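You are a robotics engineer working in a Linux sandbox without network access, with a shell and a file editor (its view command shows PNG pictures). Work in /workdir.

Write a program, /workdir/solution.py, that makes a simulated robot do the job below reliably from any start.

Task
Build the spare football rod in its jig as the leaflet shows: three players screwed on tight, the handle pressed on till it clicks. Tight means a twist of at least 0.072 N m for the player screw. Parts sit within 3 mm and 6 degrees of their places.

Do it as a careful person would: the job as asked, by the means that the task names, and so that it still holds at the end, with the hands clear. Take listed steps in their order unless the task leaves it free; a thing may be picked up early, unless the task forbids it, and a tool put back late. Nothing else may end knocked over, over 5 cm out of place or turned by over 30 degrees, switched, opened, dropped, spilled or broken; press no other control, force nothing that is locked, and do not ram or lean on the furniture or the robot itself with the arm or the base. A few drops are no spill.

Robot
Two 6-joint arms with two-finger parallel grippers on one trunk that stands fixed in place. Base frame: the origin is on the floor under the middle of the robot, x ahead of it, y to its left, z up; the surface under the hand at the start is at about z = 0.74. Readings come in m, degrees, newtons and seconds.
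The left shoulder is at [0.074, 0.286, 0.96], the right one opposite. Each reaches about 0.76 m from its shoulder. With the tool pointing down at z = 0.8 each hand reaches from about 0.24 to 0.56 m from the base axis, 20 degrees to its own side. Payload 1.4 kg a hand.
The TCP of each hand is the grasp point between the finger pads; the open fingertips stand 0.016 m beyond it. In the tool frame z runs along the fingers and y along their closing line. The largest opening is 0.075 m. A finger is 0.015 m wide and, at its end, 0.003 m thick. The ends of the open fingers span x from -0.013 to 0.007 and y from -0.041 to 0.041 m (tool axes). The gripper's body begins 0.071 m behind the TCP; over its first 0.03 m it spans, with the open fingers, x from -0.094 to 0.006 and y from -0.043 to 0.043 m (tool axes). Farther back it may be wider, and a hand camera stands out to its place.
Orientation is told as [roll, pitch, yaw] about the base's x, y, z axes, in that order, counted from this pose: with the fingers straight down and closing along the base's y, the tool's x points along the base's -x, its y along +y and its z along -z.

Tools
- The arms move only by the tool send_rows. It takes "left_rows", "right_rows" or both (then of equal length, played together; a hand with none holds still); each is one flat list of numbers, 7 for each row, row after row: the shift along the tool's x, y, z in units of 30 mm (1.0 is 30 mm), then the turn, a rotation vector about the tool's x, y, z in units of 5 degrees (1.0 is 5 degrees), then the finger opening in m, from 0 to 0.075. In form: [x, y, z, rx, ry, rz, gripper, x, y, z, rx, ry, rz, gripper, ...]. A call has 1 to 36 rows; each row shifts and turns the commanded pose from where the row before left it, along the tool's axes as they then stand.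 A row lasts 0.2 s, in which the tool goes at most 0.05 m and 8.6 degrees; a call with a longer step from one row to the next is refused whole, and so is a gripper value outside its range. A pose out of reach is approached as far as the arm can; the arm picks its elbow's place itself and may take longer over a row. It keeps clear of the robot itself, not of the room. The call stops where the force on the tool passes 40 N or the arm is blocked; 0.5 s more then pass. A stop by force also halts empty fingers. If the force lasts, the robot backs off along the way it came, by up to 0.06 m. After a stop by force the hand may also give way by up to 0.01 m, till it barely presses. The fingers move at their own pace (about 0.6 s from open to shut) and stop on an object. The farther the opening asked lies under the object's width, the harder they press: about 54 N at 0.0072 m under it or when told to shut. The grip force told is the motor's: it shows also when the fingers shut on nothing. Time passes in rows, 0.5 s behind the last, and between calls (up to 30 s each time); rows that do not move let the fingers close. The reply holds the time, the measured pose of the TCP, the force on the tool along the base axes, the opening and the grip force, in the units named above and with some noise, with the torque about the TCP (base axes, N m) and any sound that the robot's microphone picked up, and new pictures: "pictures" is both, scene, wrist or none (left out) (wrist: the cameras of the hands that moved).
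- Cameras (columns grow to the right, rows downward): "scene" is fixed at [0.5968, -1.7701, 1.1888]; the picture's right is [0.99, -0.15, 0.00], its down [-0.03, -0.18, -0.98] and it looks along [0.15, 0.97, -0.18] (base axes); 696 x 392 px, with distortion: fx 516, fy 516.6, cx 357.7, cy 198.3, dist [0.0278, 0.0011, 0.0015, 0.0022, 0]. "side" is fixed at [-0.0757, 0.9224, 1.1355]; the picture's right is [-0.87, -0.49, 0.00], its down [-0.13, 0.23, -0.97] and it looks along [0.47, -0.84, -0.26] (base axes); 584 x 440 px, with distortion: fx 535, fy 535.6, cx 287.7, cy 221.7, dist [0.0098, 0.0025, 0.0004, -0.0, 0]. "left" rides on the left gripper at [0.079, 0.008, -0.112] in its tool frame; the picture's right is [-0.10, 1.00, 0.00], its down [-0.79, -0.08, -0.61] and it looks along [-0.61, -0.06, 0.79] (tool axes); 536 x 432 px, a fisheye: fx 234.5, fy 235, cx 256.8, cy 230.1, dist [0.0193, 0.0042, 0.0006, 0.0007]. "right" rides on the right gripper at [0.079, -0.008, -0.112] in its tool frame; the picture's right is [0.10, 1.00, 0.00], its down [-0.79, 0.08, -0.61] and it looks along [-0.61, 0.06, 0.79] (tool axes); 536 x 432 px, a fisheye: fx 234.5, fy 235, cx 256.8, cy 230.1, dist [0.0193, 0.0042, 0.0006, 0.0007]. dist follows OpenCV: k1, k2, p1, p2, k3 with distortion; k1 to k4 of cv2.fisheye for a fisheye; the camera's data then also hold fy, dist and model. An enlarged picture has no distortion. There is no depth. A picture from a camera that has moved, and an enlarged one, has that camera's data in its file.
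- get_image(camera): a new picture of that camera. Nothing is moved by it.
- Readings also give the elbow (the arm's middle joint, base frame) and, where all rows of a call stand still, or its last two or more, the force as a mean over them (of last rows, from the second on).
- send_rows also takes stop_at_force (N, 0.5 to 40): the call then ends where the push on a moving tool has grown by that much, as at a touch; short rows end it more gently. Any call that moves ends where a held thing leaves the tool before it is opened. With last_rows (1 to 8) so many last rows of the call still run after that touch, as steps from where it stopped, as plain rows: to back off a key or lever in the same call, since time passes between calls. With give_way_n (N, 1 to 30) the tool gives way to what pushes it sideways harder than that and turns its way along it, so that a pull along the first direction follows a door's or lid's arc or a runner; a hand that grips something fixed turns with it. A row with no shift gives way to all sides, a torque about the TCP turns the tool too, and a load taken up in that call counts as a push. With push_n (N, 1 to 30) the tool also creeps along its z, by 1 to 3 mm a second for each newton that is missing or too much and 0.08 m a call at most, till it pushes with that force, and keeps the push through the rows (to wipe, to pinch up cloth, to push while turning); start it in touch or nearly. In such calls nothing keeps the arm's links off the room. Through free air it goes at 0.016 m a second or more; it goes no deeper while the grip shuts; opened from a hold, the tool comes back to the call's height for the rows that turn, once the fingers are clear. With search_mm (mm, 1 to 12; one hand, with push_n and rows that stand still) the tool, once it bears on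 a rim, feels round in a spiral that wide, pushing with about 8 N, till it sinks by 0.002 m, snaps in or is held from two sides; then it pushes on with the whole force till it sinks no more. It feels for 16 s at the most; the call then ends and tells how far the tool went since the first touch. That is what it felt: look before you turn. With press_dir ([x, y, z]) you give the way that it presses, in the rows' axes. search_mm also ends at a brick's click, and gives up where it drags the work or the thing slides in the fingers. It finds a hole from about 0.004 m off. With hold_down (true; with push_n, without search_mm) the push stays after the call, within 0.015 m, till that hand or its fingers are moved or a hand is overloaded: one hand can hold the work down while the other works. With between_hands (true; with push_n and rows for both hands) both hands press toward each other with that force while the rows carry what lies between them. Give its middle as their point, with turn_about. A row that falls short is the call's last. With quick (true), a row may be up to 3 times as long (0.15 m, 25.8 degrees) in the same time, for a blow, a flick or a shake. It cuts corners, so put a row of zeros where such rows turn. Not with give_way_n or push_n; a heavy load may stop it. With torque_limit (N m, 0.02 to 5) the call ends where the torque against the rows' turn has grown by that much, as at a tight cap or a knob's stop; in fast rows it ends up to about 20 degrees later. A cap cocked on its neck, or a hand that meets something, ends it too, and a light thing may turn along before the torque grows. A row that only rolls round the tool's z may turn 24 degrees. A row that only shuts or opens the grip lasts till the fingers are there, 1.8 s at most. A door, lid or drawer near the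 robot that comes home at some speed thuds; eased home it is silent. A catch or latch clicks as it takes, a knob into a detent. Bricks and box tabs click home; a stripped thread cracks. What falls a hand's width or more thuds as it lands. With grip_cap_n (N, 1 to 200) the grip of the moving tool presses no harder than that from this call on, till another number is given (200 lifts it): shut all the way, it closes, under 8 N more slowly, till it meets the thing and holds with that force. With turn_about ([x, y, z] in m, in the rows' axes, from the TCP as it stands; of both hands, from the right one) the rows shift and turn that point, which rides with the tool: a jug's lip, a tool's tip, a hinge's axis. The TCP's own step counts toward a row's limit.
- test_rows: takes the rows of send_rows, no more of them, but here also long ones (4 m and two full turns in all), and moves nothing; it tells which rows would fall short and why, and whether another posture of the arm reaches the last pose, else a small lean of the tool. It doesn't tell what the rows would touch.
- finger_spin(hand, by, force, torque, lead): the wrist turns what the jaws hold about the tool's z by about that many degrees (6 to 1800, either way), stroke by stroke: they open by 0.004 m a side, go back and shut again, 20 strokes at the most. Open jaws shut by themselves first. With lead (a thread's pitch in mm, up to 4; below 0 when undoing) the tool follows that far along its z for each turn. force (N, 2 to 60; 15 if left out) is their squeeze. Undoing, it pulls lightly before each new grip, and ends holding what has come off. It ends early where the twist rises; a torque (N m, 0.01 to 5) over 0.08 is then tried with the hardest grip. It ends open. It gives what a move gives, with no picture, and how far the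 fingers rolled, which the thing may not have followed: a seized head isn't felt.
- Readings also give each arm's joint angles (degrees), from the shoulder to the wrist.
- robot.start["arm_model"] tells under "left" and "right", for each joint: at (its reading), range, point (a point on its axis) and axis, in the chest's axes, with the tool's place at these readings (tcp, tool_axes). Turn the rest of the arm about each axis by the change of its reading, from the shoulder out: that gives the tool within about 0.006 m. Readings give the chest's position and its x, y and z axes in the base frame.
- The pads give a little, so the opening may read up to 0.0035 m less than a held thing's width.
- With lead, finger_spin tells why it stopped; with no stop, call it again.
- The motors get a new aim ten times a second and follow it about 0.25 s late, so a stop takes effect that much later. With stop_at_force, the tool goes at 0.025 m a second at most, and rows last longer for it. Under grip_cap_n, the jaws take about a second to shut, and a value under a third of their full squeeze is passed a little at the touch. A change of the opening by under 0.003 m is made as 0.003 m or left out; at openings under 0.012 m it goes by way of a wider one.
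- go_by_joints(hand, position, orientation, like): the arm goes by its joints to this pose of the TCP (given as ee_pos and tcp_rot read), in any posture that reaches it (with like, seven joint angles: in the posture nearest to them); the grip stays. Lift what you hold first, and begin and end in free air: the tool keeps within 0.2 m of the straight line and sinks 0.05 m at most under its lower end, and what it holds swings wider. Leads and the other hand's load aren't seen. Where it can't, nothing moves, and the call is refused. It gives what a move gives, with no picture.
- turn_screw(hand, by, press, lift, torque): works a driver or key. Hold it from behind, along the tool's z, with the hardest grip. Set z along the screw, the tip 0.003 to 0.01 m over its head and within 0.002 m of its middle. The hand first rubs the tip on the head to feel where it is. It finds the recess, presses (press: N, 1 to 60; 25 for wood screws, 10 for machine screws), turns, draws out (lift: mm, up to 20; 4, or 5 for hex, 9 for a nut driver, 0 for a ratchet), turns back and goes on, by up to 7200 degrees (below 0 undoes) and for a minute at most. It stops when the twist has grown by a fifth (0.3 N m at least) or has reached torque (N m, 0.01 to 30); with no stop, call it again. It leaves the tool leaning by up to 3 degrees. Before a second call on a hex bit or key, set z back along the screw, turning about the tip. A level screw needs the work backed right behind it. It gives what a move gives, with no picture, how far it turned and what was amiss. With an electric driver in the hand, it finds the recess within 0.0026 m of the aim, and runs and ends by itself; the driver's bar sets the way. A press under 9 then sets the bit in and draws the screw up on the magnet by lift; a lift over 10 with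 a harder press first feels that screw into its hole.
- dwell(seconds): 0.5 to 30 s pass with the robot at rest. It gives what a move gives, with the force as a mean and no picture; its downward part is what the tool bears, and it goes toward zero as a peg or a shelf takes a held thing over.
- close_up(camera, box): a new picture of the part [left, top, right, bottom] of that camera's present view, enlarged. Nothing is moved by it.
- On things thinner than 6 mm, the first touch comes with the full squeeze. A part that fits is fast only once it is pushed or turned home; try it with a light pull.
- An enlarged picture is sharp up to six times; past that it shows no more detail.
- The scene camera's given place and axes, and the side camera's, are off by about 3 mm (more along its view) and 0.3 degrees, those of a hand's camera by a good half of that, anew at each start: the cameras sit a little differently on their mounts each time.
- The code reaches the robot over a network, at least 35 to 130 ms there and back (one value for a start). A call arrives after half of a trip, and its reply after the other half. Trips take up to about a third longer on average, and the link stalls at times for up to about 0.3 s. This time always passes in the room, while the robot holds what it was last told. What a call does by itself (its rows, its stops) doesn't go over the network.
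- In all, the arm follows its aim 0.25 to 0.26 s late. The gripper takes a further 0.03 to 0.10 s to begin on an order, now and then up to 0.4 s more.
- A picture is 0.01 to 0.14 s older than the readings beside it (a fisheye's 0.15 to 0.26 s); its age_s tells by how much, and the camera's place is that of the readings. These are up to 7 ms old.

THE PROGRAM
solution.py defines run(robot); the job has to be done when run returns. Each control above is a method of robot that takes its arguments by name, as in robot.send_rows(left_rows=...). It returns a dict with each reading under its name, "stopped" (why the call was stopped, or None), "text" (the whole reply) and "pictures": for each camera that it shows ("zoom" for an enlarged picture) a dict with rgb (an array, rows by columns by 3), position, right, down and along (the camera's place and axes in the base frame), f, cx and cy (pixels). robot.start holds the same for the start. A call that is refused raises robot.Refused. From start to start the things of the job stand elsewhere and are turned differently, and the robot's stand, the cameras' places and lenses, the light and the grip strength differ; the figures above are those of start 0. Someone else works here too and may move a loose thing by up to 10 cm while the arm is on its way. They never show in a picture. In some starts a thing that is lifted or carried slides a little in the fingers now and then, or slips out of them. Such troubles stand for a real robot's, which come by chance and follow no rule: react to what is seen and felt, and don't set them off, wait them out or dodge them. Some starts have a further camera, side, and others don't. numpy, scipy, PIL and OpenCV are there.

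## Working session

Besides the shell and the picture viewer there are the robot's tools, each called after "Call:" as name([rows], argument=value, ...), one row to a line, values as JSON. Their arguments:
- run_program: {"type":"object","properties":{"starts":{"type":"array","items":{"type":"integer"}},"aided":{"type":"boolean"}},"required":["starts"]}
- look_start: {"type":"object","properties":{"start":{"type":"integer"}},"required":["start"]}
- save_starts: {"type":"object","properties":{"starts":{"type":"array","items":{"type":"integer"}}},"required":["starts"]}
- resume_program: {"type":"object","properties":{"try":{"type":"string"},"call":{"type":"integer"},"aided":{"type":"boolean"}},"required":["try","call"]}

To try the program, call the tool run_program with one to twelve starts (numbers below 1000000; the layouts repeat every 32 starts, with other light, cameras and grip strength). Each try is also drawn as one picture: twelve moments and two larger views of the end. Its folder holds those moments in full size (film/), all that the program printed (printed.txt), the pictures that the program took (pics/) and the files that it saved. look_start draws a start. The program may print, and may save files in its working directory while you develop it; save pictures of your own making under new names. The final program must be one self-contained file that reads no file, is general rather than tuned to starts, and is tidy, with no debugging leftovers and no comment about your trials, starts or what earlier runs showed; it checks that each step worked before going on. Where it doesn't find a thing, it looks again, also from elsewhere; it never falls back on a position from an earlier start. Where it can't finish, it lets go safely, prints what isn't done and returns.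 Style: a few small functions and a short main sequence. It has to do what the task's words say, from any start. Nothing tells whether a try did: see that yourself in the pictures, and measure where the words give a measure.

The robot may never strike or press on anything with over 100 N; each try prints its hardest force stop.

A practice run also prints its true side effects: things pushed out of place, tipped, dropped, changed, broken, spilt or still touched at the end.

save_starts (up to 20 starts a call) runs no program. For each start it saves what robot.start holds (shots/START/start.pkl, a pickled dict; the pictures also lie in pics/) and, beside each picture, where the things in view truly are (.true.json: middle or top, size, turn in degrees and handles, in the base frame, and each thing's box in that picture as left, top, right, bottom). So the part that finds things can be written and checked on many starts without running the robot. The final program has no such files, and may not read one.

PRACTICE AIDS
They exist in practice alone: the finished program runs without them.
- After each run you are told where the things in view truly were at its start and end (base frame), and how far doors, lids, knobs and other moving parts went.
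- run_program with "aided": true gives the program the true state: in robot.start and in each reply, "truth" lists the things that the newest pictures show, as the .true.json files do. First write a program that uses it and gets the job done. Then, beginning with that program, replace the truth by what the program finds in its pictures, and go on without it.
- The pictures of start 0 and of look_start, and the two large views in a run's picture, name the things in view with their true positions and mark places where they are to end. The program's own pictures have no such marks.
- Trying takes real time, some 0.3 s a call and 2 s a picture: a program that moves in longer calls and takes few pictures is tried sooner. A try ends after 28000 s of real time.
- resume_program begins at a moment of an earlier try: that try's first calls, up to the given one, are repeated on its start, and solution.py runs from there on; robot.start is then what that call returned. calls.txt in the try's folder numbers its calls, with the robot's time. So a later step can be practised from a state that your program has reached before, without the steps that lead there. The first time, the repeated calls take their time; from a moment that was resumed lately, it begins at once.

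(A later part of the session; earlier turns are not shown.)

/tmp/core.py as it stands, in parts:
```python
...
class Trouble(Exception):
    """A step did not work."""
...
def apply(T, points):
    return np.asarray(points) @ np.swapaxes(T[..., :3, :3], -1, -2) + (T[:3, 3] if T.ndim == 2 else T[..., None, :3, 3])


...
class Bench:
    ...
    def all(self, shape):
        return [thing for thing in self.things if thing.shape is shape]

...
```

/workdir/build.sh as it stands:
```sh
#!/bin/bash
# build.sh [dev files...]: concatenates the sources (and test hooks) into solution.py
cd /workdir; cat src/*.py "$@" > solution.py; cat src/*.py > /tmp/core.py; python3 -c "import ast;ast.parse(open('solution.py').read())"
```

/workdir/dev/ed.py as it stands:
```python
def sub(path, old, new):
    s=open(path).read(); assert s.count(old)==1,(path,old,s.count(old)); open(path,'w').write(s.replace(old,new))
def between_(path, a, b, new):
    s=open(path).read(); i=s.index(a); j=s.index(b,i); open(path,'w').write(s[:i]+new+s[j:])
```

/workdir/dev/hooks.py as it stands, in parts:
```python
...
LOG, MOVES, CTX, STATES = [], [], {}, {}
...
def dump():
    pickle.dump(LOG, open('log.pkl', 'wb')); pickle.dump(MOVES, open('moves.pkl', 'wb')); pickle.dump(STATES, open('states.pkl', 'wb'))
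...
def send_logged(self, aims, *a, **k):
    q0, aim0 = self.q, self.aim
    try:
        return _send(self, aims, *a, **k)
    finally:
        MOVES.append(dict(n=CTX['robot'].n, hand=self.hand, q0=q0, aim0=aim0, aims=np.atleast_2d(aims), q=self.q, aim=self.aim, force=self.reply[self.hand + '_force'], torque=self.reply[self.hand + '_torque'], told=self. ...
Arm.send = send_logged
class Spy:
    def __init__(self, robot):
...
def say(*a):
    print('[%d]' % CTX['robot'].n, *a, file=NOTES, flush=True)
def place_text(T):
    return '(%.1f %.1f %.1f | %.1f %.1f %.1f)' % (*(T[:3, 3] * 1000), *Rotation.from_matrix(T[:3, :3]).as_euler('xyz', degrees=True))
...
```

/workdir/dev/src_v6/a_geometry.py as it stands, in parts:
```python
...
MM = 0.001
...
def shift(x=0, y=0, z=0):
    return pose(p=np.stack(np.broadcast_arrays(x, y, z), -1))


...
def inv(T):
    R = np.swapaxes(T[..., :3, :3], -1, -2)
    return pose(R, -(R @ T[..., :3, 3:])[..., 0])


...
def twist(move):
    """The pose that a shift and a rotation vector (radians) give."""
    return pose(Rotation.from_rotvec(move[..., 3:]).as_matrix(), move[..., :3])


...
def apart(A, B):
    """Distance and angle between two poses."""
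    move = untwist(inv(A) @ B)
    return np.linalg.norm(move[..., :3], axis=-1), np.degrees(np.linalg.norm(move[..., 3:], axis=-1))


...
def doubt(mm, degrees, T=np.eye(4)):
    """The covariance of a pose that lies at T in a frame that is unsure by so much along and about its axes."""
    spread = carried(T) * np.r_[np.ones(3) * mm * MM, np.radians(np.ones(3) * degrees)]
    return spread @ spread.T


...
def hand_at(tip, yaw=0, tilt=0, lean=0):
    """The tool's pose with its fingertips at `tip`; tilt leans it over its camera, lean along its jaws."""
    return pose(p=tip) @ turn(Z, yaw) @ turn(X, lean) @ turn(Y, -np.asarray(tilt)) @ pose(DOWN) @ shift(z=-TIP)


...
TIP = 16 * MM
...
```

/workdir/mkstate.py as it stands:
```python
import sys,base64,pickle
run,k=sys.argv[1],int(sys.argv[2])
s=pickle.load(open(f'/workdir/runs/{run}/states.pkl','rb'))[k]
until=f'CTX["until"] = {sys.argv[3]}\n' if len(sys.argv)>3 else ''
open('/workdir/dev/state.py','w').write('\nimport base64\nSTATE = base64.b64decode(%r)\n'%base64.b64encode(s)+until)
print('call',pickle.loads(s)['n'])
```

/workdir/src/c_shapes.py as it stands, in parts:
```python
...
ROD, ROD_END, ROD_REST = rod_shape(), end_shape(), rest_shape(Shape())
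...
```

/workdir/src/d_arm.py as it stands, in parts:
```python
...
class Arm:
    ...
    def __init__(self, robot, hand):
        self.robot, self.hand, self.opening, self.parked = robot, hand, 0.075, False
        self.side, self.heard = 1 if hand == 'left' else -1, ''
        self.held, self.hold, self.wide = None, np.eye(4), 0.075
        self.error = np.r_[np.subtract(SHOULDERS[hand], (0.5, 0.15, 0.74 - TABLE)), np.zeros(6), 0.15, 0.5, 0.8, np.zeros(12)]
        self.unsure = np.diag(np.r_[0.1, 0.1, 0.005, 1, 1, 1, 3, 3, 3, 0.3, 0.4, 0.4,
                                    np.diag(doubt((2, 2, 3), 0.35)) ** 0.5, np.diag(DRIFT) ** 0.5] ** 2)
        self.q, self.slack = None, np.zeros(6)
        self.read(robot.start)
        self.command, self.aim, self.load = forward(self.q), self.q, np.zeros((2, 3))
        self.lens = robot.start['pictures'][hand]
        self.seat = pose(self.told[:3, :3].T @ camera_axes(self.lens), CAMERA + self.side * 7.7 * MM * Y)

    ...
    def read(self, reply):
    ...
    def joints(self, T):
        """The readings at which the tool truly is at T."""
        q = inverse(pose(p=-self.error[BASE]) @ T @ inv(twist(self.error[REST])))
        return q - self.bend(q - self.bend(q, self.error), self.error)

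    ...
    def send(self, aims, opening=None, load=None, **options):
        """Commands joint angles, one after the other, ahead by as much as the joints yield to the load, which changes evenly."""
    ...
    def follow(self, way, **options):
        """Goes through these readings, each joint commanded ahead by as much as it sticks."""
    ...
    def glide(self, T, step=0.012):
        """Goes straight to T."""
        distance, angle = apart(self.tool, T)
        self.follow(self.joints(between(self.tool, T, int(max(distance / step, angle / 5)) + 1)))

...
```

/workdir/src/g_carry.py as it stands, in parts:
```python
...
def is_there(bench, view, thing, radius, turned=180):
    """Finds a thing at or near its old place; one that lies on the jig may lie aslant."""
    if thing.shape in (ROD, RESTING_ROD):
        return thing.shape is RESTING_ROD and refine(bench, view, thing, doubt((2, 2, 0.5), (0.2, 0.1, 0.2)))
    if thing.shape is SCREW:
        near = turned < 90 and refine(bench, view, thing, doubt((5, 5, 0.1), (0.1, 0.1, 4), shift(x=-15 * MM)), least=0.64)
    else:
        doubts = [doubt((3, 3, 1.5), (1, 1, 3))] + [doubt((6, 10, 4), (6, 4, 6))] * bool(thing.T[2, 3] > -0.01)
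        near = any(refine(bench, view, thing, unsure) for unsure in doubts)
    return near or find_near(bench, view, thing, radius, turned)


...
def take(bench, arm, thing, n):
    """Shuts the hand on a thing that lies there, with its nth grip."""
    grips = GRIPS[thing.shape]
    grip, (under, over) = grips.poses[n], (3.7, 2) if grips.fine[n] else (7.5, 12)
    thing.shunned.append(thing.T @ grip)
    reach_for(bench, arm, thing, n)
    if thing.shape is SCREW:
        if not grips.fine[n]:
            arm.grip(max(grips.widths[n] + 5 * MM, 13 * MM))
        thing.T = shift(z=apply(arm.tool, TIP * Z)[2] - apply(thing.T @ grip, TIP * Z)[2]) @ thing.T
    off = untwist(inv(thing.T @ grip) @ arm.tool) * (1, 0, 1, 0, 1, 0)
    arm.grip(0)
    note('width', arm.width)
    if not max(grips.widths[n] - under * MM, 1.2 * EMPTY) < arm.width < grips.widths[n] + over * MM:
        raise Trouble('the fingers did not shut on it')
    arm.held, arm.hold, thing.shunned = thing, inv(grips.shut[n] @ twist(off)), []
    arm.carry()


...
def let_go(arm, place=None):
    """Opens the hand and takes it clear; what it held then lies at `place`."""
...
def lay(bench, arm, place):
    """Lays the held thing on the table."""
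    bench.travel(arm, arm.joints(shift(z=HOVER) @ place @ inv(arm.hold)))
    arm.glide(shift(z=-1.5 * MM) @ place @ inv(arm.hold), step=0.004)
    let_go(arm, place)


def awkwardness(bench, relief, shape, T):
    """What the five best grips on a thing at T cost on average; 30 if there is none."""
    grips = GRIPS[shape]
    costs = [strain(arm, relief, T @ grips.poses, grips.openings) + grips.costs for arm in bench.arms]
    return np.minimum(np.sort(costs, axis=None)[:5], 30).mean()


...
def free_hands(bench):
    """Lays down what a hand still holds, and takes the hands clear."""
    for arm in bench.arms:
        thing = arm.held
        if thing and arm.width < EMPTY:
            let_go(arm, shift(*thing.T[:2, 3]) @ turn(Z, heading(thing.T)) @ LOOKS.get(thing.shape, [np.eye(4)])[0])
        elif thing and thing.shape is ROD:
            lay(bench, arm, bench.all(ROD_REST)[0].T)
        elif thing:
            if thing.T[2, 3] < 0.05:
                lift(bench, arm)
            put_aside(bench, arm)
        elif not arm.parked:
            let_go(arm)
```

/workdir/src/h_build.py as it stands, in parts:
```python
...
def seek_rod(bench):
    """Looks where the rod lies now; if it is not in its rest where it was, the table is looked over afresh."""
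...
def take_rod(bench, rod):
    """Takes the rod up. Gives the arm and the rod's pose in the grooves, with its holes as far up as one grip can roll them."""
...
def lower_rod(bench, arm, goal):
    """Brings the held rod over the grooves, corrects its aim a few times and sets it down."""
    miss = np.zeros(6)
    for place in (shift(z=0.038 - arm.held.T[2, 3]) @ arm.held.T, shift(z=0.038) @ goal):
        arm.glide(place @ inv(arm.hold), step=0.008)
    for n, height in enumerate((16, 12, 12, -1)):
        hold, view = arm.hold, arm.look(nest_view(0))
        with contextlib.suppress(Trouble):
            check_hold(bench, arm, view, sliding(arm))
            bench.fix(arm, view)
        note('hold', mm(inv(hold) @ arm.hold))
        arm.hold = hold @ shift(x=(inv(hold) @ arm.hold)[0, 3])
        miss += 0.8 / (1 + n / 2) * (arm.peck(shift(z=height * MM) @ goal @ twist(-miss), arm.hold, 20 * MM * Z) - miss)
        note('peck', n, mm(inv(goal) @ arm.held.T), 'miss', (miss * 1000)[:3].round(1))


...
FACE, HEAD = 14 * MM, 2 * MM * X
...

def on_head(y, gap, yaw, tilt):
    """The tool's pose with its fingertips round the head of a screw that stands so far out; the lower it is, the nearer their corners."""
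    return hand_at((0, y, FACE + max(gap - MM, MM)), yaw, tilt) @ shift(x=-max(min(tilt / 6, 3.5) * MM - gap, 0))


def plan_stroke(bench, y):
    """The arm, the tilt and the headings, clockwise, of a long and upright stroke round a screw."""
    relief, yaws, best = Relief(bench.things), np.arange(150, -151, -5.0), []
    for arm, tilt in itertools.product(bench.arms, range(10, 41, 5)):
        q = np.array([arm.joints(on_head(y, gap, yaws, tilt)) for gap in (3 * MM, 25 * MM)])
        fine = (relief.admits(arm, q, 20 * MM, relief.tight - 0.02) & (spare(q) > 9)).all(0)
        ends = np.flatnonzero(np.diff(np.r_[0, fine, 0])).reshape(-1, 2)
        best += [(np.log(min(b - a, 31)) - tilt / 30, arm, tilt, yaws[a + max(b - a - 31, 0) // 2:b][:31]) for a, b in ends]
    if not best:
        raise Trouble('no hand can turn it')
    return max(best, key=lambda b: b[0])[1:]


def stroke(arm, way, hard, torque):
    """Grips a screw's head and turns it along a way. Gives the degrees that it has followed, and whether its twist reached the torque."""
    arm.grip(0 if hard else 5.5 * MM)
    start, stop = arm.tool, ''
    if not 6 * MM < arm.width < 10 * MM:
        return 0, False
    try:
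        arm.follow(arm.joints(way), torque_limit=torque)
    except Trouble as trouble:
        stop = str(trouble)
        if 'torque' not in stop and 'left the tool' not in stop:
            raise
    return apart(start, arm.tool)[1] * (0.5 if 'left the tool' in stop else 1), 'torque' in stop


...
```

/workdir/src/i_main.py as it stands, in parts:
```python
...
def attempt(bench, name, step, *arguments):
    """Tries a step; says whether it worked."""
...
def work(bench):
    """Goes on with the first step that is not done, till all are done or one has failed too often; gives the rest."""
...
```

```bash
cd /workdir && for f in $(grep -l -E "at (46|61|72) N" runs/0[34]*/notes.txt); do echo $f; grep -E "STROKE|at (46|61|72) N" $f | grep -B2 -A3 -m1 -E "STOPPED.*at (46|61|72) N" | cut -c1-130; done; sed -n 1,200p src/a_geometry.py | grep -n -A14 -E "^def (hand_at|finger|upward)"
```

```text
runs/038_start10/notes.txt
[771] STROKE right 25 95.0 -50.0 gap 4.18 0.004219925892200634 0.0078 59.0 0.165 False 
[788] STROKE right 25 95.0 -50.0 gap 3.94 0.0039913958793868585 0.0078 59.0 0.165 False 
[799] STOPPED stopped in row 14 (right hand): the force on the tool passed its limit at 61 N (the readings are from after the stop
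[800] TROUBLE tightening the right screw the arm was stopped: stopped in row 14 (right hand): the force on the tool passed its lim
[810] STROKE right 25 95.0 -50.0 gap 3.10 0.0028328164796922583 0.0078 58.9 0.165 False 
[821] STROKE right 25 95.0 -50.0 gap 2.66 0.002579208010007451 0.0078 59.4 0.165 False 
runs/042_start51/notes.txt
[923] STROKE right 25 90.0 -25.0 gap 2.64 0.002609694244033388 0.0077 41.6 0.165 False 459 
[939] STROKE right 25 90.0 -25.0 gap 2.30 0.002237605606710163 0.0077 41.6 0.165 False 574 
[955] STOPPED stopped in row 12 (right hand): the force on the tool passed its limit at 72 N (the readings are from after the stop
[956] TROUBLE tightening the right screw the arm was stopped: stopped in row 12 (right hand): the force on the tool passed its lim
[976] STROKE right 25 90.0 -25.0 gap 2.09 0.0020965785807273065 0.0077 40.6 0.165 False 688 
[992] STROKE right 25 90.0 -25.0 gap 1.76 0.00170397997080988 0.0077 41.2 0.165 False 803 
107:def upward(T):
108-    """The steepest way along the jaws' faces."""
109-    return unit(Z - T[..., 2:3, 1] * T[..., :3, 1])
110-
111-
112:def hand_at(tip, yaw=0, tilt=0, lean=0):
113-    """The tool's pose with its fingertips at `tip`; tilt leans it over its camera, lean along its jaws."""
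114-    return pose(p=tip) @ turn(Z, yaw) @ turn(X, lean) @ turn(Y, -np.asarray(tilt)) @ pose(DOWN) @ shift(z=-TIP)
115-
116-
117-# ---------------------------------------------------------------- kinematics
118-
119-TIP = 16 * MM
120-SHOULDERS = {'left': (0.06, 0.3, 0.96), 'right': (0.06, -0.3, 0.96)}
121-UPPER, FORE, CRANK = 0.264, np.hypot(0.06, 0.245), np.arctan2(0.06, 0.245)
122-LINKS = ((Z, (0, 0, 0)), (Y, (0.02, 0, 0)), (Y, (0, 0, UPPER)), (Y, (-0.06, 0, 0.245)), (-X, (0, 0, 0.074)), (Z, (0, 0, 0)))
123-FLANGE = np.array([0.044, 0, 0.1663])
124-LIMITS = np.array([[-100, -30, 28, -84, -84, -115], [100, 110, 162, 85, 84, 115]])
125-
126-
```

```bash
cd /workdir && cp -r src dev/src_v7a && python3 - <<'E'
exec(open('/workdir/dev/ed.py').read())
h='src/h_build.py'; g='src/g_carry.py'
between_(h, 'def on_head(', 'def plan_stroke(', '''def on_head(y, gap, yaw, tilt):
    """The tool's pose with its fingertips round the head of a screw that stands so far out, their lower corners off the player."""
    aside = max(min(tilt / 6, 3.5) * MM - gap / 2, 0)
    lowest = (6 * MM - aside) * np.sin(np.radians(tilt)) + np.clip(gap - 0.5 * MM, 0, 1.5 * MM)
    return hand_at((0, y, FACE + max(gap - MM, MM, lowest)), yaw, tilt) @ shift(x=-aside)


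''')
sub(h, '''    """Grips a screw's head and turns it along a way. Gives the degrees that it has followed, and whether its twist reached the torque."""''',
 '''    """Grips a screw's head and turns it along a way, pressing it down a little. Gives the degrees that it has followed,
    and whether its twist reached the torque."""''')
sub(h, '''    try:
        arm.follow(arm.joints(way), torque_limit=torque)
''', '''    arm.load = np.array([-3 * Z, TIP * Z])
    try:
        arm.follow(arm.joints(way), torque_limit=torque)
''')
sub(h, '''            raise
    return apart(start''', '''            raise
    finally:
        arm.load = np.zeros((2, 3))
    return apart(start''')
sub(h, '''    for place in (shift(z=0.038 - arm.held.T[2, 3]) @ arm.held.T, shift(z=0.038) @ goal):
        arm.glide(place @ inv(arm.hold), step=0.008)
''', '''    carry_over(arm, goal)
''')
sub(g, '''def awkwardness(''', '''def carry_over(arm, place):
    """Lifts the held rod over all else and carries it, level, to above a place."""
    for T in (arm.held.T, place):
        arm.glide(shift(z=38 * MM - T[2, 3]) @ T @ inv(arm.hold), step=0.008)


def awkwardness(''')
sub(g, '''            lay(bench, arm, bench.all(ROD_REST)[0].T)
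''', '''            carry_over(arm, arm.source)
            arm.glide(arm.source @ inv(arm.hold), step=0.004)
            let_go(arm, arm.source)
''')
sub(g, '''    arm.held, arm.hold, thing.shunned = thing, inv(grips.shut[n] @ twist(off)), []
''', '''    arm.held, arm.hold, arm.source, thing.shunned = thing, inv(grips.shut[n] @ twist(off)), thing.T, []
''')
sub(g, 'doubt((2, 2, 0.5), (0.2, 0.1, 0.2))', 'doubt((0.6, 2, 0.5), (0.2, 0.1, 0.2))')
sub('src/d_arm.py', 'self.held, self.hold, self.wide = None, np.eye(4), 0.075', 'self.held, self.hold, self.source, self.wide = None, np.eye(4), np.eye(4), 0.075')
E
cat src/a_geometry.py src/b_vision.py src/c_shapes.py
```

```text
"""Builds the spare football rod in its jig: back halves, rod, front halves, screws, handle.

Everything is placed in the jig's frame: the origin lies on the rod's line in the middle nest,
x points to the players' heads, y along the rod to the stop and z up. Lengths are in m and angles
in degrees, but shapes are written in mm. Parts are found by fitting their outlines to the hand
cameras' pictures; the jig's outline tells each arm where it truly is.
"""
import collections
import contextlib
import copy
import itertools
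import time

import cv2
import numpy as np
from scipy.spatial.transform import Rotation

MM = 0.001
X, Y, Z = np.eye(3)
DOWN = np.diag([-1.0, 1.0, -1.0])
TABLE, BOARD = -44 * MM, -14 * MM
NEAR, FAR = np.array([-0.22, -0.63]), np.array([0.3, 0.53])
BOARD_NEAR, BOARD_FAR = np.array([-0.092, -0.235]), np.array([0.05, 0.29])
NESTS = (190 * MM, 0.0, -190 * MM)


class Trouble(Exception):
    """A step did not work."""


class OutOfReach(Trouble):
    """The arm cannot make a move, and has not begun it."""


# ---------------------------------------------------------------- geometry

def unit(v):
    v = np.asarray(v, float)
    return v / np.maximum(np.linalg.norm(v, axis=-1, keepdims=True), 1e-12)


def pose(R=np.eye(3), p=(0, 0, 0)):
    T = np.zeros(np.broadcast_shapes(np.shape(R)[:-2], np.shape(p)[:-1]) + (4, 4))
    T[..., :3, :3], T[..., :3, 3], T[..., 3, 3] = R, p, 1
    return T


def shift(x=0, y=0, z=0):
    return pose(p=np.stack(np.broadcast_arrays(x, y, z), -1))


def turn(axis, degrees):
    angle = np.radians(degrees)[..., None, None]
    cross = np.cross(np.eye(3), axis)
    return pose(np.eye(3) + np.sin(angle) * cross + (1 - np.cos(angle)) * cross @ cross)


def inv(T):
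    R = np.swapaxes(T[..., :3, :3], -1, -2)
    return pose(R, -(R @ T[..., :3, 3:])[..., 0])


def apply(T, points):
    return np.asarray(points) @ np.swapaxes(T[..., :3, :3], -1, -2) + (T[:3, 3] if T.ndim == 2 else T[..., None, :3, 3])


def twist(move):
    """The pose that a shift and a rotation vector (radians) give."""
    return pose(Rotation.from_rotvec(move[..., 3:]).as_matrix(), move[..., :3])


def untwist(T):
    return np.concatenate([T[..., :3, 3], Rotation.from_matrix(T[..., :3, :3]).as_rotvec()], -1)


def apart(A, B):
    """Distance and angle between two poses."""
    move = untwist(inv(A) @ B)
    return np.linalg.norm(move[..., :3], axis=-1), np.degrees(np.linalg.norm(move[..., 3:], axis=-1))


def between(A, B, steps):
    """Poses along the straight way from A to B, without A."""
    return A @ twist(np.outer(np.arange(1, steps + 1) / steps, untwist(inv(A) @ B)))


def heading(T):
    return np.degrees(np.arctan2(T[..., 1, 0], T[..., 0, 0]))


def carried(T):
    """The matrix that retells a small move of a frame for the frame that lies at T in it."""
    R = T[:3, :3].T
    return np.block([[R, -R @ np.cross(np.eye(3), T[:3, 3])], [np.zeros((3, 3)), R]])


def doubt(mm, degrees, T=np.eye(4)):
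    """The covariance of a pose that lies at T in a frame that is unsure by so much along and about its axes."""
    spread = carried(T) * np.r_[np.ones(3) * mm * MM, np.radians(np.ones(3) * degrees)]
    return spread @ spread.T


def round_about(point, radius):
    return np.asarray(point) + radius * np.array([X, -X, Y, -Y])


def upward(T):
    """The steepest way along the jaws' faces."""
    return unit(Z - T[..., 2:3, 1] * T[..., :3, 1])


def hand_at(tip, yaw=0, tilt=0, lean=0):
    """The tool's pose with its fingertips at `tip`; tilt leans it over its camera, lean along its jaws."""
    return pose(p=tip) @ turn(Z, yaw) @ turn(X, lean) @ turn(Y, -np.asarray(tilt)) @ pose(DOWN) @ shift(z=-TIP)


# ---------------------------------------------------------------- kinematics

TIP = 16 * MM
SHOULDERS = {'left': (0.06, 0.3, 0.96), 'right': (0.06, -0.3, 0.96)}
UPPER, FORE, CRANK = 0.264, np.hypot(0.06, 0.245), np.arctan2(0.06, 0.245)
LINKS = ((Z, (0, 0, 0)), (Y, (0.02, 0, 0)), (Y, (0, 0, UPPER)), (Y, (-0.06, 0, 0.245)), (-X, (0, 0, 0.074)), (Z, (0, 0, 0)))
FLANGE = np.array([0.044, 0, 0.1663])
LIMITS = np.array([[-100, -30, 28, -84, -84, -115], [100, 110, 162, 85, 84, 115]])


def frames(q):
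    """The frame of each joint and of the tool, from the shoulder."""
    chain = [np.eye(4)]
    for k, (axis, offset) in enumerate(LINKS):
        chain.append(chain[-1] @ pose(p=offset) @ turn(axis, q[..., k]))
    return chain[1:] + [chain[-1] @ pose(p=FLANGE)]


def forward(q):
    return frames(q)[-1]


def inverse(T):
    """Joint angles for a tool pose told from the shoulder; out of reach, the elbow comes out straight."""
    wrist = T[..., :3, 3] - T[..., :3, :3] @ FLANGE
    yaw = np.degrees(np.arctan2(wrist[..., 1], wrist[..., 0]))
    local = turn(Z, -yaw) @ T
    pitch = np.arctan2(local[..., 0, 2], local[..., 2, 2]) % (2 * np.pi)
    side = np.degrees(np.arcsin(np.clip(local[..., 1, 2], -1, 1)))
    roll = heading(turn(X, side) @ turn(Y, -np.degrees(pitch)) @ local)
    out = np.hypot(wrist[..., 0], wrist[..., 1]) - 0.02 - 0.074 * np.sin(pitch)
    up = wrist[..., 2] - 0.074 * np.cos(pitch)
    bend = np.arccos(np.clip((out ** 2 + up ** 2 - UPPER ** 2 - FORE ** 2) / (2 * UPPER * FORE), -1, 1))
    shoulder = np.degrees(np.arctan2(out, up) - np.arctan2(FORE * np.sin(bend), UPPER + FORE * np.cos(bend)))
    elbow = np.degrees(bend + CRANK)
    return np.stack([yaw, shoulder, elbow, np.degrees(pitch) - shoulder - elbow, side, roll], -1)


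def jacobian(q):
    """The tool's small moves, in its own axes, for a degree of each joint."""
    return untwist(inv(forward(q)) @ forward(q + 0.01 * np.eye(6))).T / 0.01


def spare(q):
    """How many degrees the joints keep from their limits; of a stretched arm, 2.2 mm of reach count as one."""
    reach = np.sqrt(UPPER ** 2 + FORE ** 2 + 2 * UPPER * FORE * np.cos(np.radians(q[..., 2]) - CRANK))
    return np.minimum(np.minimum(q - LIMITS[0], LIMITS[1] - q).min(-1), (0.5123 - reach) / 0.0022)


# ---------------------------------------------------------------- outlines and how they are fitted

ANY, DARK, LIGHT = (0, 0, 0), (-.58, -.58, -.58), (.58, .58, .58)
BLUE, WARM, RED, STEEL = (-.9, -.2, .5), (.7, 0, -.7), (.5, -.9, -.4), (.9, .1, -.45)


class Shape:
    """A thing's edges and solid boxes. An edge point holds its place, its tangent, the normals of the two
    faces that meet there, the radius of their fillet and how the thing's colour differs from what lies behind."""

    def __init__(self, step=2.0):
        self.step, self.rows, self.solids, self.dark = step, np.zeros((0, 16)), [], []

    def add(self, points, tangent, n1, n2, radius, tone):
        columns = [points * MM, tangent, n1, n2, [radius * MM], tone]
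        self.rows = np.vstack([self.rows, np.hstack([np.broadcast_to(c, (len(points), np.shape(c)[-1])) for c in columns])])

    def edge(self, a, b, n1, n2, radius=0, tone=ANY, step=None):
        a, b = np.array(a, float), np.array(b, float)
        n = max(1, int(np.linalg.norm(b - a) / (step or self.step) + 0.37))
        self.add(a + np.outer((np.arange(n) + 0.5) / n, b - a), unit(b - a), unit(n1), unit(n2), radius, tone)

    def solid(self, a, b, inset=0):
        self.solids.append(np.array([np.minimum(a, b) + inset, np.maximum(a, b) - inset]) * MM)

    def box(self, a, b, radius=0, tone=ANY, step=None):
        self.solid(a, b, 0.35 * radius)
        if tone == DARK:
            self.dark.append(self.solids[-1])
        corner = np.array([np.minimum(a, b) + radius, np.maximum(a, b) - radius], float)
        for (j, k), sj, sk in itertools.product(((1, 2), (2, 0), (0, 1)), (0, 1), (0, 1)):
            ends = corner.copy()
            ends[:, j], ends[:, k] = corner[sj, j], corner[sk, k]
            self.edge(*ends, np.eye(3)[j] * (2 * sj - 1), np.eye(3)[k] * (2 * sk - 1), radius, tone, step)

    def ring(self, centre, radius, normal=Z, tone=ANY, n=16, hole=False):
        """The rim of a round face, or of a hole in a face."""
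        u = unit(np.cross(normal, (0.3, 0.5, 0.7)))
        angle = np.arange(n)[:, None] * 2 * np.pi / n
        out = np.cos(angle) * u + np.sin(angle) * np.cross(normal, u)
        self.add(centre + radius * out, np.cross(normal, out), normal, unit(normal + 0.01 * out) if hole else out, 0, tone)

    def tube(self, a, b, radius, tone=ANY, step=None):
        u = unit(np.cross(np.subtract(b, a), (0.3, 0.5, 0.7)))
        v = np.cross(unit(np.subtract(b, a)), u)
        for n1, n2 in ((u, v), (v, -u), (-u, -v), (-v, u)):
            self.edge(a, b, n1, n2, radius, tone, step)


def project(lens, points):
    """The pixels of points that are told in the camera's own axes."""
    off = np.maximum(np.linalg.norm(points[..., :2], axis=-1, keepdims=True), 1e-9)
    if lens.get('model') == 'fisheye':
        angle = np.arctan2(off, points[..., 2:])
        out = angle * np.polyval(np.r_[lens['dist'][::-1], 1], angle ** 2)
    else:
        out = off / np.maximum(points[..., 2:], MM)
    return points[..., :2] / off * out * (lens['f'], lens.get('fy', lens['f'])) + (lens['cx'], lens['cy'])


def sample(image, pixels):
    return cv2.remap(image, pixels.astype(np.float32), None, cv2.INTER_LINEAR, borderMode=cv2.BORDER_REPLICATE)


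class View:
    """A picture, the pose `eye` of its camera, and the pixels that the hand leaves `free`."""

    def __init__(self, picture, eye):
        self.lens, self.eye, self.marks = picture, eye, None
        self.rgb = picture['rgb'].astype(np.float32)
        self.free = np.zeros(self.rgb.shape[:2], np.uint8)
        self.free[3:-3, 3:-3] = 1

    def project(self, points):
        return project(self.lens, (points - self.eye[:3, 3]) @ self.eye[:3, :3])

    def sees(self, pixels):
        rows, columns = self.free.shape
        return self.free[np.clip(pixels[..., 1], 0, rows - 1).astype(int), np.clip(pixels[..., 0], 0, columns - 1).astype(int)] > 0

    def cover(self, points, margin):
        """Leaves out what the hull of these points hides."""
        hull = cv2.convexHull(np.clip(self.project(points), -3000, 3000).astype(np.int32))
        cv2.fillConvexPoly(self.free, hull, 0)
        cv2.polylines(self.free, [hull], True, 0, 2 * margin)

    def without(self, things, floor=TABLE):
        """A copy that also leaves out what these things cover; what makes up the floor itself covers nothing."""
        view = copy.copy(self)
        view.free = self.free.copy()
        for T, (low, high) in ((T, solid) for shape, T in things for solid in shape.solids):
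            points = apply(T, grid(low - 3 * MM, high + 3 * MM, 0.05))
            ahead = apply(inv(self.eye), points)[:, 2] > 0.03
            if ahead.any() and points[:, 2].max() > floor + 4 * MM:
                view.cover(points[ahead], 1)
        return view

    def plan(self, low, high, z, step):
        """The level plane at z as seen from above: its points, their colours and which of them are in view."""
        x, y = np.meshgrid(np.arange(low[0], high[0], step), np.arange(low[1], high[1], step), indexing='ij')
        points = np.stack([x, y, np.full(x.shape, z)], -1)
        pixels = self.project(points)
        return points, sample(self.rgb, pixels), self.sees(pixels)


def behind(points, eye, solids, inset):
    """Which of the points one of the boxes hides from the eye."""
    if not len(solids):
        return np.zeros(len(points), bool)
    t = (np.array(solids) + [[inset], [-inset]] - points[:, None, None]) / ((eye - points)[:, None, None] + 1e-12)
    near, far = t.min(2).max(2), t.max(2).min(2)
    return ((near < far) & (far > 0) & (near < 1)).any(1)


def outline(view, shape, T, others=()):
    """The edge points that show when the shape lies at T: place on the shape, pixel, outward normal, tone."""
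    eye = apply(inv(T), view.eye[:3, 3])
    rows = shape.rows[view.sees(view.project(apply(T, shape.rows[:, :3])))]
    points, tangent, n1, n2, radius, tone = np.split(rows, [3, 6, 9, 12, 13], 1)
    ray = unit(eye - points)
    f1, f2 = (n1 * ray).sum(1), (n2 * ray).sum(1)
    rim, hole = f1 * f2 < 0, ((n1 * n2).sum(1) > 0.99) & (f1 > 0.15)
    crease = (np.minimum(f1, f2) > 0.12) & (radius[:, 0] == 0)
    out = unit(np.cross(tangent, ray))
    out *= np.sign((out * np.where(hole[:, None], n2 - n1, n1 + n2)).sum(1, keepdims=True) + 1e-15)
    points = points + radius * out
    pixels = view.project(apply(T, points))
    normal = unit(view.project(apply(T, points + 0.1 * MM * tangent)) - pixels)[:, ::-1] * (1, -1)
    normal *= np.sign((normal * (view.project(apply(T, points + 0.1 * MM * out)) - pixels)).sum(1, keepdims=True))
    keep = (rim | hole | crease) & view.sees(pixels) & (np.abs((ray * tangent).sum(1)) < 0.96)
    keep[keep] = ~behind(points[keep], eye, shape.solids, 0.25 * MM)
    black = keep & (tone == DARK).all(1) & ~hole
    keep[black] = ~behind((points + 0.6 * MM * out)[black], (points - 0.03 * ray)[black], shape.dark, 0)
    for other, place in others:
        keep[keep] = ~behind(apply(inv(place) @ T, points[keep]), apply(inv(place), view.eye[:3, 3]), other.solids, -0.5 * MM)
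    return points[keep], pixels[keep], normal[keep], (tone * (rim | hole)[:, None])[keep]


def motion(view, T, points, pixels):
    """How the points' pixels follow each of the six small moves of the shape."""
    return np.moveaxis(view.project(apply(T @ twist(np.eye(6) * 1e-5), points)) - pixels, 0, -1) / 1e-5


def contrast(step, tone):
    """How much a colour step, inside less outside, looks like the edge that is expected."""
    return np.where(tone.any(-1), np.maximum((step * tone).sum(-1), 0), 0.7 * np.linalg.norm(step, axis=-1))


def search(view, shape, T, unsure, others=(), tries=1500):
    """Places a shape roughly: ever narrower random tries, scored on ever sharper copies of the picture."""
    rng = np.random.default_rng(0)
    seen = outline(view, shape, T, others)
    if len(seen[0]) < 10:
        return T
    pick = rng.permutation(len(seen[0]))[:160]
    points, pixels, normal, tone = (part[pick] for part in seen)
    spread = np.linalg.cholesky(unsure)
    follow = motion(view, T, points, pixels) @ spread
    width = np.sqrt((follow ** 2).sum((1, 2)).mean() / 2)
    moves = np.vstack([np.zeros(6), rng.normal(size=(tries, 6))])
    for shrink in (0.4, 0.2, 0.1, 0.05):
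        blur = float(np.clip(width * shrink * 0.5, 1.2, 7))
        image = cv2.GaussianBlur(view.rgb, (0, 0), blur * 0.7)
        at = pixels + np.einsum('nij,mj->mni', follow, moves)
        strength = contrast(sample(image, at - blur * normal) - sample(image, at + blur * normal), tone)
        best = moves[np.argsort(0.003 * (moves ** 2).sum(1) - (strength / (strength + 40)).mean(1))[:15]]
        moves = np.vstack([best, best[rng.integers(15, size=tries // 2)] + rng.normal(size=(tries // 2, 6)) * shrink])
    return T @ twist(spread @ best[0])


def peaks(view, pixels, normal, tone, reach):
    """The edges of the picture that lie across each outline point: their offsets and strengths (0 to 1)."""
    k = np.arange(-reach - 2, reach + 3)
    line = pixels[:, None] + k[:, None] * normal[:, None]
    colour = sum(sample(view.rgb, line + side * normal[:, None, ::-1] * (1, -1)) for side in (-1.5, 0, 1.5)) / 3
    step = contrast(colour[:, :-2] - colour[:, 2:], tone[:, None])
    before, here, after = step[:, :-2], step[:, 1:-1], step[:, 2:]
    top = (here >= before) & (here > after) & (here > 4)
    offset = k[2:-2] + 0.5 * (after - before) / np.maximum(2 * here - before - after, 1e-6)
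    return top * offset, top * here / (here + 15) * np.sqrt(here / (here.max(1, keepdims=True) + 1e-6))


def fit(view, shape, T, unsure, others=(), rough=True):
    """Places a shape on the picture's edges. Gives its pose, the share of its outline that was found,
    and the information that the picture holds about the pose."""
    start, prior = T, np.linalg.inv(unsure)
    if rough:
        T = search(view, shape, T, unsure, others)
    for reach in (8, 5, 3):
        points, pixels, normal, tone = outline(view, shape, T, others)
        if len(points) < 10:
            return start, 0.0, np.zeros((6, 6))
        follow = np.einsum('ni,nij->nj', normal, motion(view, T, points, pixels))
        offset, strength = peaks(view, pixels, normal, tone, reach)
        gone, move = untwist(inv(start) @ T), np.zeros(6)
        for width in np.geomspace(reach * 0.6, max(0.6, reach * 0.2), 6):
            weight = strength * np.exp(-0.5 * ((offset - (follow @ move)[:, None]) / width) ** 2)
            weight /= (weight.sum(1, keepdims=True) + 0.15) * max(1.0, width) ** 2
            information = follow.T * weight.sum(1) @ follow
            move = np.linalg.solve(information + prior, follow.T @ (weight * offset).sum(1) - prior @ gone)
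        T = T @ twist(move)
    found = ((np.abs(offset - (follow @ move)[:, None]) < 1.3) & (strength > 0.25)).any(1)
    return T, found.mean(), information


# ---------------------------------------------------------------- the things' shapes

def jig_shape():
    shape = Shape(3)
    for y in np.array(NESTS) / MM:
        for side in (1, -1):
            shape.box((-21.9, y + side * 15.5, -14), (22.45, y + side * 20.4, -8.75), 0.9, DARK)
            shape.box((17.55, y + side * 11.4, -14), (22.45, y + side * 15.5, -8.75), 0.9, DARK)
            shape.box((-76.55, y + side * 11.5, -14), (-62.15, y + side * 15.95, -2.75), 0.9, DARK)
        shape.box((-81.45, y - 15.95, -14), (-76.55, y + 15.95, -2.75), 0.9, DARK)
        shape.box((-76.55, y - 11, -14), (-58, y + 11, -8), 0.7, DARK)
    for y in (-222, 246):
        shape.solid((-93, y, -44), (50, y + 32, -32))
    shape.box((-92, -234.9, -32), (50, 289.9, -14), 1.6, ANY, 6)
    shape.box((-19.8, 270.8, -14), (20, 287.9, 13.8), 1.5, WARM)
    return shape


def half_shape(up):
    """A player's front (up = 1) or back (-1) half, from the rod's line on its parting face, head to x."""
    shape, top = Shape(), up * 14
    shape.box((-76, -10.9, 0), (-61.4, 10.9, up * 8), 0.2, DARK)
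    shape.box((-61.4, -7.75, 0), (-37.1, 7.75, up * 6.6), 1.4, BLUE)
    shape.box((-37.1, -12.5, 0), (-22.2, 12.5, up * 10.5), 1.7, LIGHT)
    shape.solid((-22.2, -15, up * 8.2), (17, 15, top))
    shape.solid((17, -8, 0), (34, 8, up * 7))
    for x, out in ((-22.2, -X), (17, X)):
        groove = out[0] * 8.2
        shape.solid((x, -15, 0), (groove, 15, top))
        shape.edge((x, -15, 0), (x, 15, 0), out, -up * Z, 0, BLUE)
        shape.edge((x, -15, top), (x, 15, top), out, up * Z, 0, BLUE)
        shape.edge((groove, -15, 0), (groove, 15, 0), -out, -up * Z)
        for side in (1, -1):
            shape.edge((x, side * 15, 0), (x, side * 15, top), out, side * Y, 0, BLUE)
            shape.edge((x, side * 15, 0), (groove, side * 15, 0), -up * Z, side * Y, 0, BLUE)
    for side in (1, -1):
        shape.edge((-22.2, side * 15, top), (17, side * 15, top), up * Z, side * Y, 0, BLUE)
    if up > 0:
        shape.ring((0, 0, 14), 2.7, Z, DARK, 16, hole=True)
        for x, out in ((-18.7, -X), (-13.4, X)):
            shape.edge((x, -14, 14), (x, 14, 14), Z, Z + 0.01 * out, 0, LIGHT, 1.5)
    else:
        shape.ring((0, 0, -7.7), 3.8, Z, WARM, 16, hole=True)
        shape.ring((26.1, 0, 0), 9.85, Z, ANY, 24)
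    return shape


def handle_shape():
    """The handle, from its middle, with the bore to x."""
    shape = Shape(3)
    sides = turn(X, np.arange(-1, 8) * 45.0)[:, :3, 1]
    corners = turn(X, np.arange(9) * 45.0 - 22.5)[:, :3, 1] / np.cos(np.pi / 8)
    for before, side, a, b in zip(sides, sides[1:], corners, corners[1:]):
        shape.edge(15.6 * a - 45.9 * X, 15.6 * a + 48.1 * X, before, side, 0, WARM, 5)
        for out, length, radius in ((X, 48.1, 14.2), (-X, 45.9, 12)):
            shape.edge(15.6 * a + length * out, 15.6 * b + length * out, side, side + out, 0, WARM)
            shape.edge(radius * a + 50 * out, radius * b + 50 * out, out, side + out, 0, WARM)
    shape.solid((-47, -15, -6.4), (47, 15, 6.4))
    shape.solid((-47, -10.9, -10.9), (47, 10.9, 10.9))
    shape.solid((-47, -6.4, -15), (47, 6.4, 15))
    return shape


def rod_shape():
    """The rod, from its middle hole, with the plain end to x. It mirrors the room: only its holes and its ring show well."""
    shape = Shape(1.5)
    shape.solid((-330, -7.4, -3), (270, 7.4, 3))
    shape.solid((-330, -5.6, -5.6), (270, 5.6, 5.6))
    shape.solid((-330, -3, -7.4), (270, 3, 7.4))
    shape.tube((-284.6, 0, 0), (-274.7, 0, 0), 8, RED)
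    out = turn(X, np.arange(0, 360, 12.0))[:, :3, 1]
    for x, away in ((-284.6, -X), (-274.7, X)):
        shape.add(x * X + 8 * out, np.cross(X, out), out, unit(out + 0.01 * away), 0, RED)
    away = turn(Z, np.arange(0, 360, 15.0))[:, :3, 0]
    out = away * Y * 3 / 8 + np.sqrt(1 - (away[:, 1:2] * 3 / 8) ** 2) * Z
    for x in np.array(NESTS) / MM:
        shape.add(8 * out + (x + 3 * away) * X, unit(np.cross(out, away)), out, unit(out + 0.01 * away), 0, ANY)
    return shape


def tube_shape(shape):
    """Adds the whole length of the rod's outline to a shape."""
    shape.tube((-328, 0, 0), (268, 0, 0), 8, ANY, 4)
    for x, away in ((-330, -X), (270, X)):
        shape.ring((x, 0, 0), 6.8, away)
    return shape


def end_shape():
    """The end of the rod that stands out of the jig, in the jig's frame."""
    shape = Shape(2)
    shape.tube((0, -328.5, 0), (0, -240, 0), 8)
    shape.tube((0, -284.6, 0), (0, -274.7, 0), 8, RED, 0.7)
    shape.ring((0, -330, 0), 6.8, -Y, ANY, 48)
    out = turn(Y, np.arange(0, 360, 8.0))[:, :3, 0]
    for y, away in ((-284.6, -Y), (-274.7, Y)):
        shape.add(y * Y + 8 * out, np.cross(Y, out), out, unit(out + 0.01 * away), 0, RED)
    return shape


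def rest_shape(shape):
    """Adds the rod's rest to a shape, in the frame of the rod that lies in it."""
    shape.box((-230, -16, -22), (170, 16, -18), 1.5, WARM, 4)
    for x, side in itertools.product((-230, 150), (1, -1)):
        shape.box((x, side * 8, -18), (x + 20, side * 16, 0.9), 0.5, WARM)
    return shape


def screw_shape():
    """A screw, from the top of its head, with the tip to x."""
    shape = Shape(1)
    shape.tube((1, 0, 0), (4, 0, 0), 4.45, ANY, 0.5)
    shape.tube((4.5, 0, 0), (30.3, 0, 0), 2.4, ANY, 0.7)
    for x, radius, normal, tone in ((0, 3.4, -X, ANY), (4, 4.45, X, ANY), (31, 1.85, X, STEEL)):
        shape.ring((x, 0, 0), radius, normal, tone, 24)
    shape.solid((0.3, -3.3, -3.3), (3.9, 3.3, 3.3))
    shape.solid((4, -1.8, -1.8), (30.8, 1.8, 1.8))
    return shape


def block_shape(*boxes, tone=WARM):
    shape = Shape(4)
    for low, high in boxes:
        shape.box(low, high, 0, tone)
    return shape


def tips_shape(opening):
    """The fingertips as the hand's own camera sees them."""
    shape = Shape(1)
    for side in (1, -1):
        y = side * opening / MM / 2
        shape.edge((6, y + side * 3, 14), (6, y + side * 6.5, -10), X, side * Y, 0, DARK)
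        shape.edge((6, y + side * 0.5, 16), (6, y + side * 2.5, 16), X, Z, 0, DARK, 0.25)
        shape.edge((-8, y, 13), (-30, y, -9), -side * Y, Z - X, 0, DARK)
    return shape


JIG, BACK, FRONT, HANDLE, SCREW = jig_shape(), half_shape(-1), half_shape(1), handle_shape(), screw_shape()
ROD_HOME = turn(Z, 90)
ROD, ROD_END, ROD_REST = rod_shape(), end_shape(), rest_shape(Shape())
RESTING_ROD, LOOSE_ROD = rest_shape(rod_shape()), tube_shape(rod_shape())
SCREW_BLOCK = block_shape(((-20, -50, -20), (20, 50, 0)))
TOOL_BLOCK = block_shape(((-52, -35, -70), (52, 35, 0)))
TOOL_BLOCK.solid((-23, -23, 0), (23, 23, 162))
SCREWDRIVER = block_shape(((-50, -17, -15), (55, 17, 17)), ((55, -7, -15), (160, 7, 4)))
LEAFLET = block_shape(*(((20 * k, -222, 0), (200, 222, 35 * k + 25)) for k in range(8)))
UNSEEN = block_shape(((-300, -750, 0), (250, 650, 40)), ((230, -750, 0), (400, 650, 270)), ((0, -560, 0), (130, -400, 235)))
FINGER = np.array([(x, y, z) for z, back, thick in ((16, -6, 3), (-12, -34, 6.5), (-35, -63, 15), (-44, -94, 19), (-71, -94, 30))
                   for x in (6, back) for y in (0, thick)]) * MM
PALM = np.array(list(itertools.product((-94, 6), (-62, 62), (-71, -130)))) * MM
CAMERA = np.array([79, 0, -112]) * MM


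def grid(low, high, step):
    """Points on the faces of a box."""
    points = np.array(list(itertools.product(*(np.linspace(a, b, int(np.ceil((b - a) / step)) + 1) for a, b in zip(low, high)))))
    return points[(np.isclose(points, low) | np.isclose(points, high)).any(1)]


def finger_skin(heights):
    back, thick = (np.interp(-np.array(heights) * MM, -FINGER[3::4, 2], FINGER[3::4, k]) for k in (0, 1))
    return np.array([(x, y, z * MM) for z, b, t in zip(heights, back, thick) for x in np.linspace(6 * MM, b, 4) for y in (0, t)])


BLADE, SHANK = finger_skin((16, 13, 10, 6, 2, -3, -8, -14)), finger_skin((-21, -28, -35, -40, -44, -55, -66))
WRIST = np.vstack([grid((-0.094, -0.048, -0.105), (0.006, 0.048, -0.071), 0.034), grid((-0.08, -0.038, -0.2), (-0.008, 0.038, -0.13), 0.038),
                   CAMERA + grid((-0.012, -0.02, -0.012), (0.012, 0.02, 0.012), 0.024), CAMERA - (0.04, 0, 0)])
FOREARM = grid((-0.095, -0.039, 0.07), (-0.025, 0.039, 0.28), 0.04)
WRIST_MOTOR = grid((-0.1, -0.033, 0.04), (0.038, 0.033, 0.11), 0.047)


def finger(side, opening, points=FINGER):
    return (points + opening / 2 * Y) * (1, side, 1)
```

```bash
cd /workdir && cat > dev/e_rod.py <<'E'

def rod_truth(bench):
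    t = {t['name']: t for t in CTX['robot'].truth or [] if 'centre' in t}
    say('TRUTH', [(n, t[n]['centre'], t[n].get('yaw')) for n in t if 'rod' in n and 'handle' not in n and 'leaflet' not in n])
def experiment(bench):
    for x, z in ((None, 30), ('back', 30), (70, 20), (25, 25), (-25, 25), (0, 0)):
        say('DROP AT', x, z)
        try:
            rod = seek_rod(bench); say('FOUND', place_text(rod.T)); rod_truth(bench)
            if z == 0:
                break
            arm, home = take_rod(bench, rod)
            arm.send([arm.aim] * 3, load=np.array([4.2 * Z, apply(arm.hold, -30 * MM * X)]))
            carry_over(arm, rod.T)
            if x == 'back':
                carry_over(arm, home)
                raise Trouble('test')
            if x is not None:
                carry_over(arm, shift(x * MM, -6 * MM) @ home)
                arm.glide(shift(x * MM, -6 * MM, z * MM) @ home @ inv(arm.hold), step=0.008)
            let_go(arm)
        except Trouble as t:
            say('TROUBLE', t)
            if not attempt(bench, 'free', free_hands): return
        dump()
    CTX['until'] = 7
    work(bench)
E
python3 mkstate.py 042_start39 6 && ./build.sh dev/hooks.py dev/state.py dev/e_rod.py
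```

```text
call 239
```

Call:
resume_program(try="042_start39", call=239, aided=true)

```text
start 39: the program ran to its end; ended at 1284 s after 531 calls; force stops 0; side effects: none; picture: runs/044_start39/film.png
truly, at the start (base frame, m): drilled steel rod middle [0.605, 0.24, 0.762], turned 90.0 degrees; player back half middle [0.33, 0.541, 0.749], turned 0.0 degrees; player front half middle [0.356, 0.115, 0.747], turned -10.0 degrees; player back half middle [0.377, 0.261, 0.749], turned -17.0 degrees; player front half middle [0.365, -0.02, 0.747], turned -9.0 degrees; player back half middle [0.655, 0.168, 0.749], turned -180.0 degrees; player front half middle [0.368, -0.337, 0.747], turned -151.0 degrees; player screw middle [0.305, -0.142, 0.743], turned -69.0 degrees; player screw middle [0.502, -0.105, 0.743], turned 7.0 degrees; rod handle middle [0.593, -0.158, 0.756], turned -73.0 degrees; screw block middle [0.435, -0.14, 0.75], turned -90.0 degrees; electric cross screwdriver middle [0.55, -0.291, 0.899], turned 0.0 degrees; cross screwdriver middle [0.477, 0.537, 0.755], turned 20.0 degrees; way bar (green end pushed in: it drives in; red: o middle [0.55, -0.295, 0.848], slid to 0.005 (shut -0.005, open 0.005); electric cross screwdriver shaft middle [0.55, -0.29, 0.795], turned to -0.0 degrees (shut 0.0, open 360.0); tool block middle [0.55, -0.29, 0.775], turned 0.0 degrees
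truly, at the end (base frame, m): drilled steel rod middle [0.495, 0.161, 0.784], turned -180.0 degrees; player back half middle [0.474, 0.381, 0.779], turned -90.0 degrees; player front half middle [0.356, 0.115, 0.747], turned -10.0 degrees; player back half middle [0.475, 0.001, 0.779], turned -90.0 degrees; player front half middle [0.365, -0.02, 0.747], turned -9.0 degrees; player back half middle [0.475, 0.191, 0.779], turned -90.0 degrees; player front half middle [0.368, -0.337, 0.747], turned -151.0 degrees; player screw middle [0.305, -0.142, 0.743], turned -69.0 degrees; player screw middle [0.38, -0.132, 0.743], turned -137.0 degrees; player screw middle [0.649, -0.056, 0.743], turned -115.0 degrees; rod handle middle [0.593, -0.158, 0.756], turned -73.0 degrees; rod rest middle [0.611, 0.24, 0.751], turned -90.0 degrees; screw block middle [0.435, -0.14, 0.75], turned -90.0 degrees; spare rod leaflet middle [0.808, 0.101, 0.873], turned -95.0 degrees; cross screwdriver middle [0.477, 0.537, 0.755], turned 20.0 degrees; electric cross screwdriver middle [0.55, -0.291, 0.899], turned 0.0 degrees
truly, parts that move: way bar (green end pushed in: it drives in; red: o slides from -5 (shut) to 5 (open) mm: 5 at the start, 5 to 5 on the way, 5 at the end; electric cross screwdriver shaft turns from 0 (shut) to 360 (open) degrees: -0 at the start, -0 to -0 on the way, -0 at the end
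the rod: no grip was found for it
the rod: no grip was found for it
the rod: no grip was found for it
the rod: no grip was found for it
the rod: no grip was found for it
the rod: no grip was found for it
the rod: no grip was found for it
the rod: no grip was found for it
```

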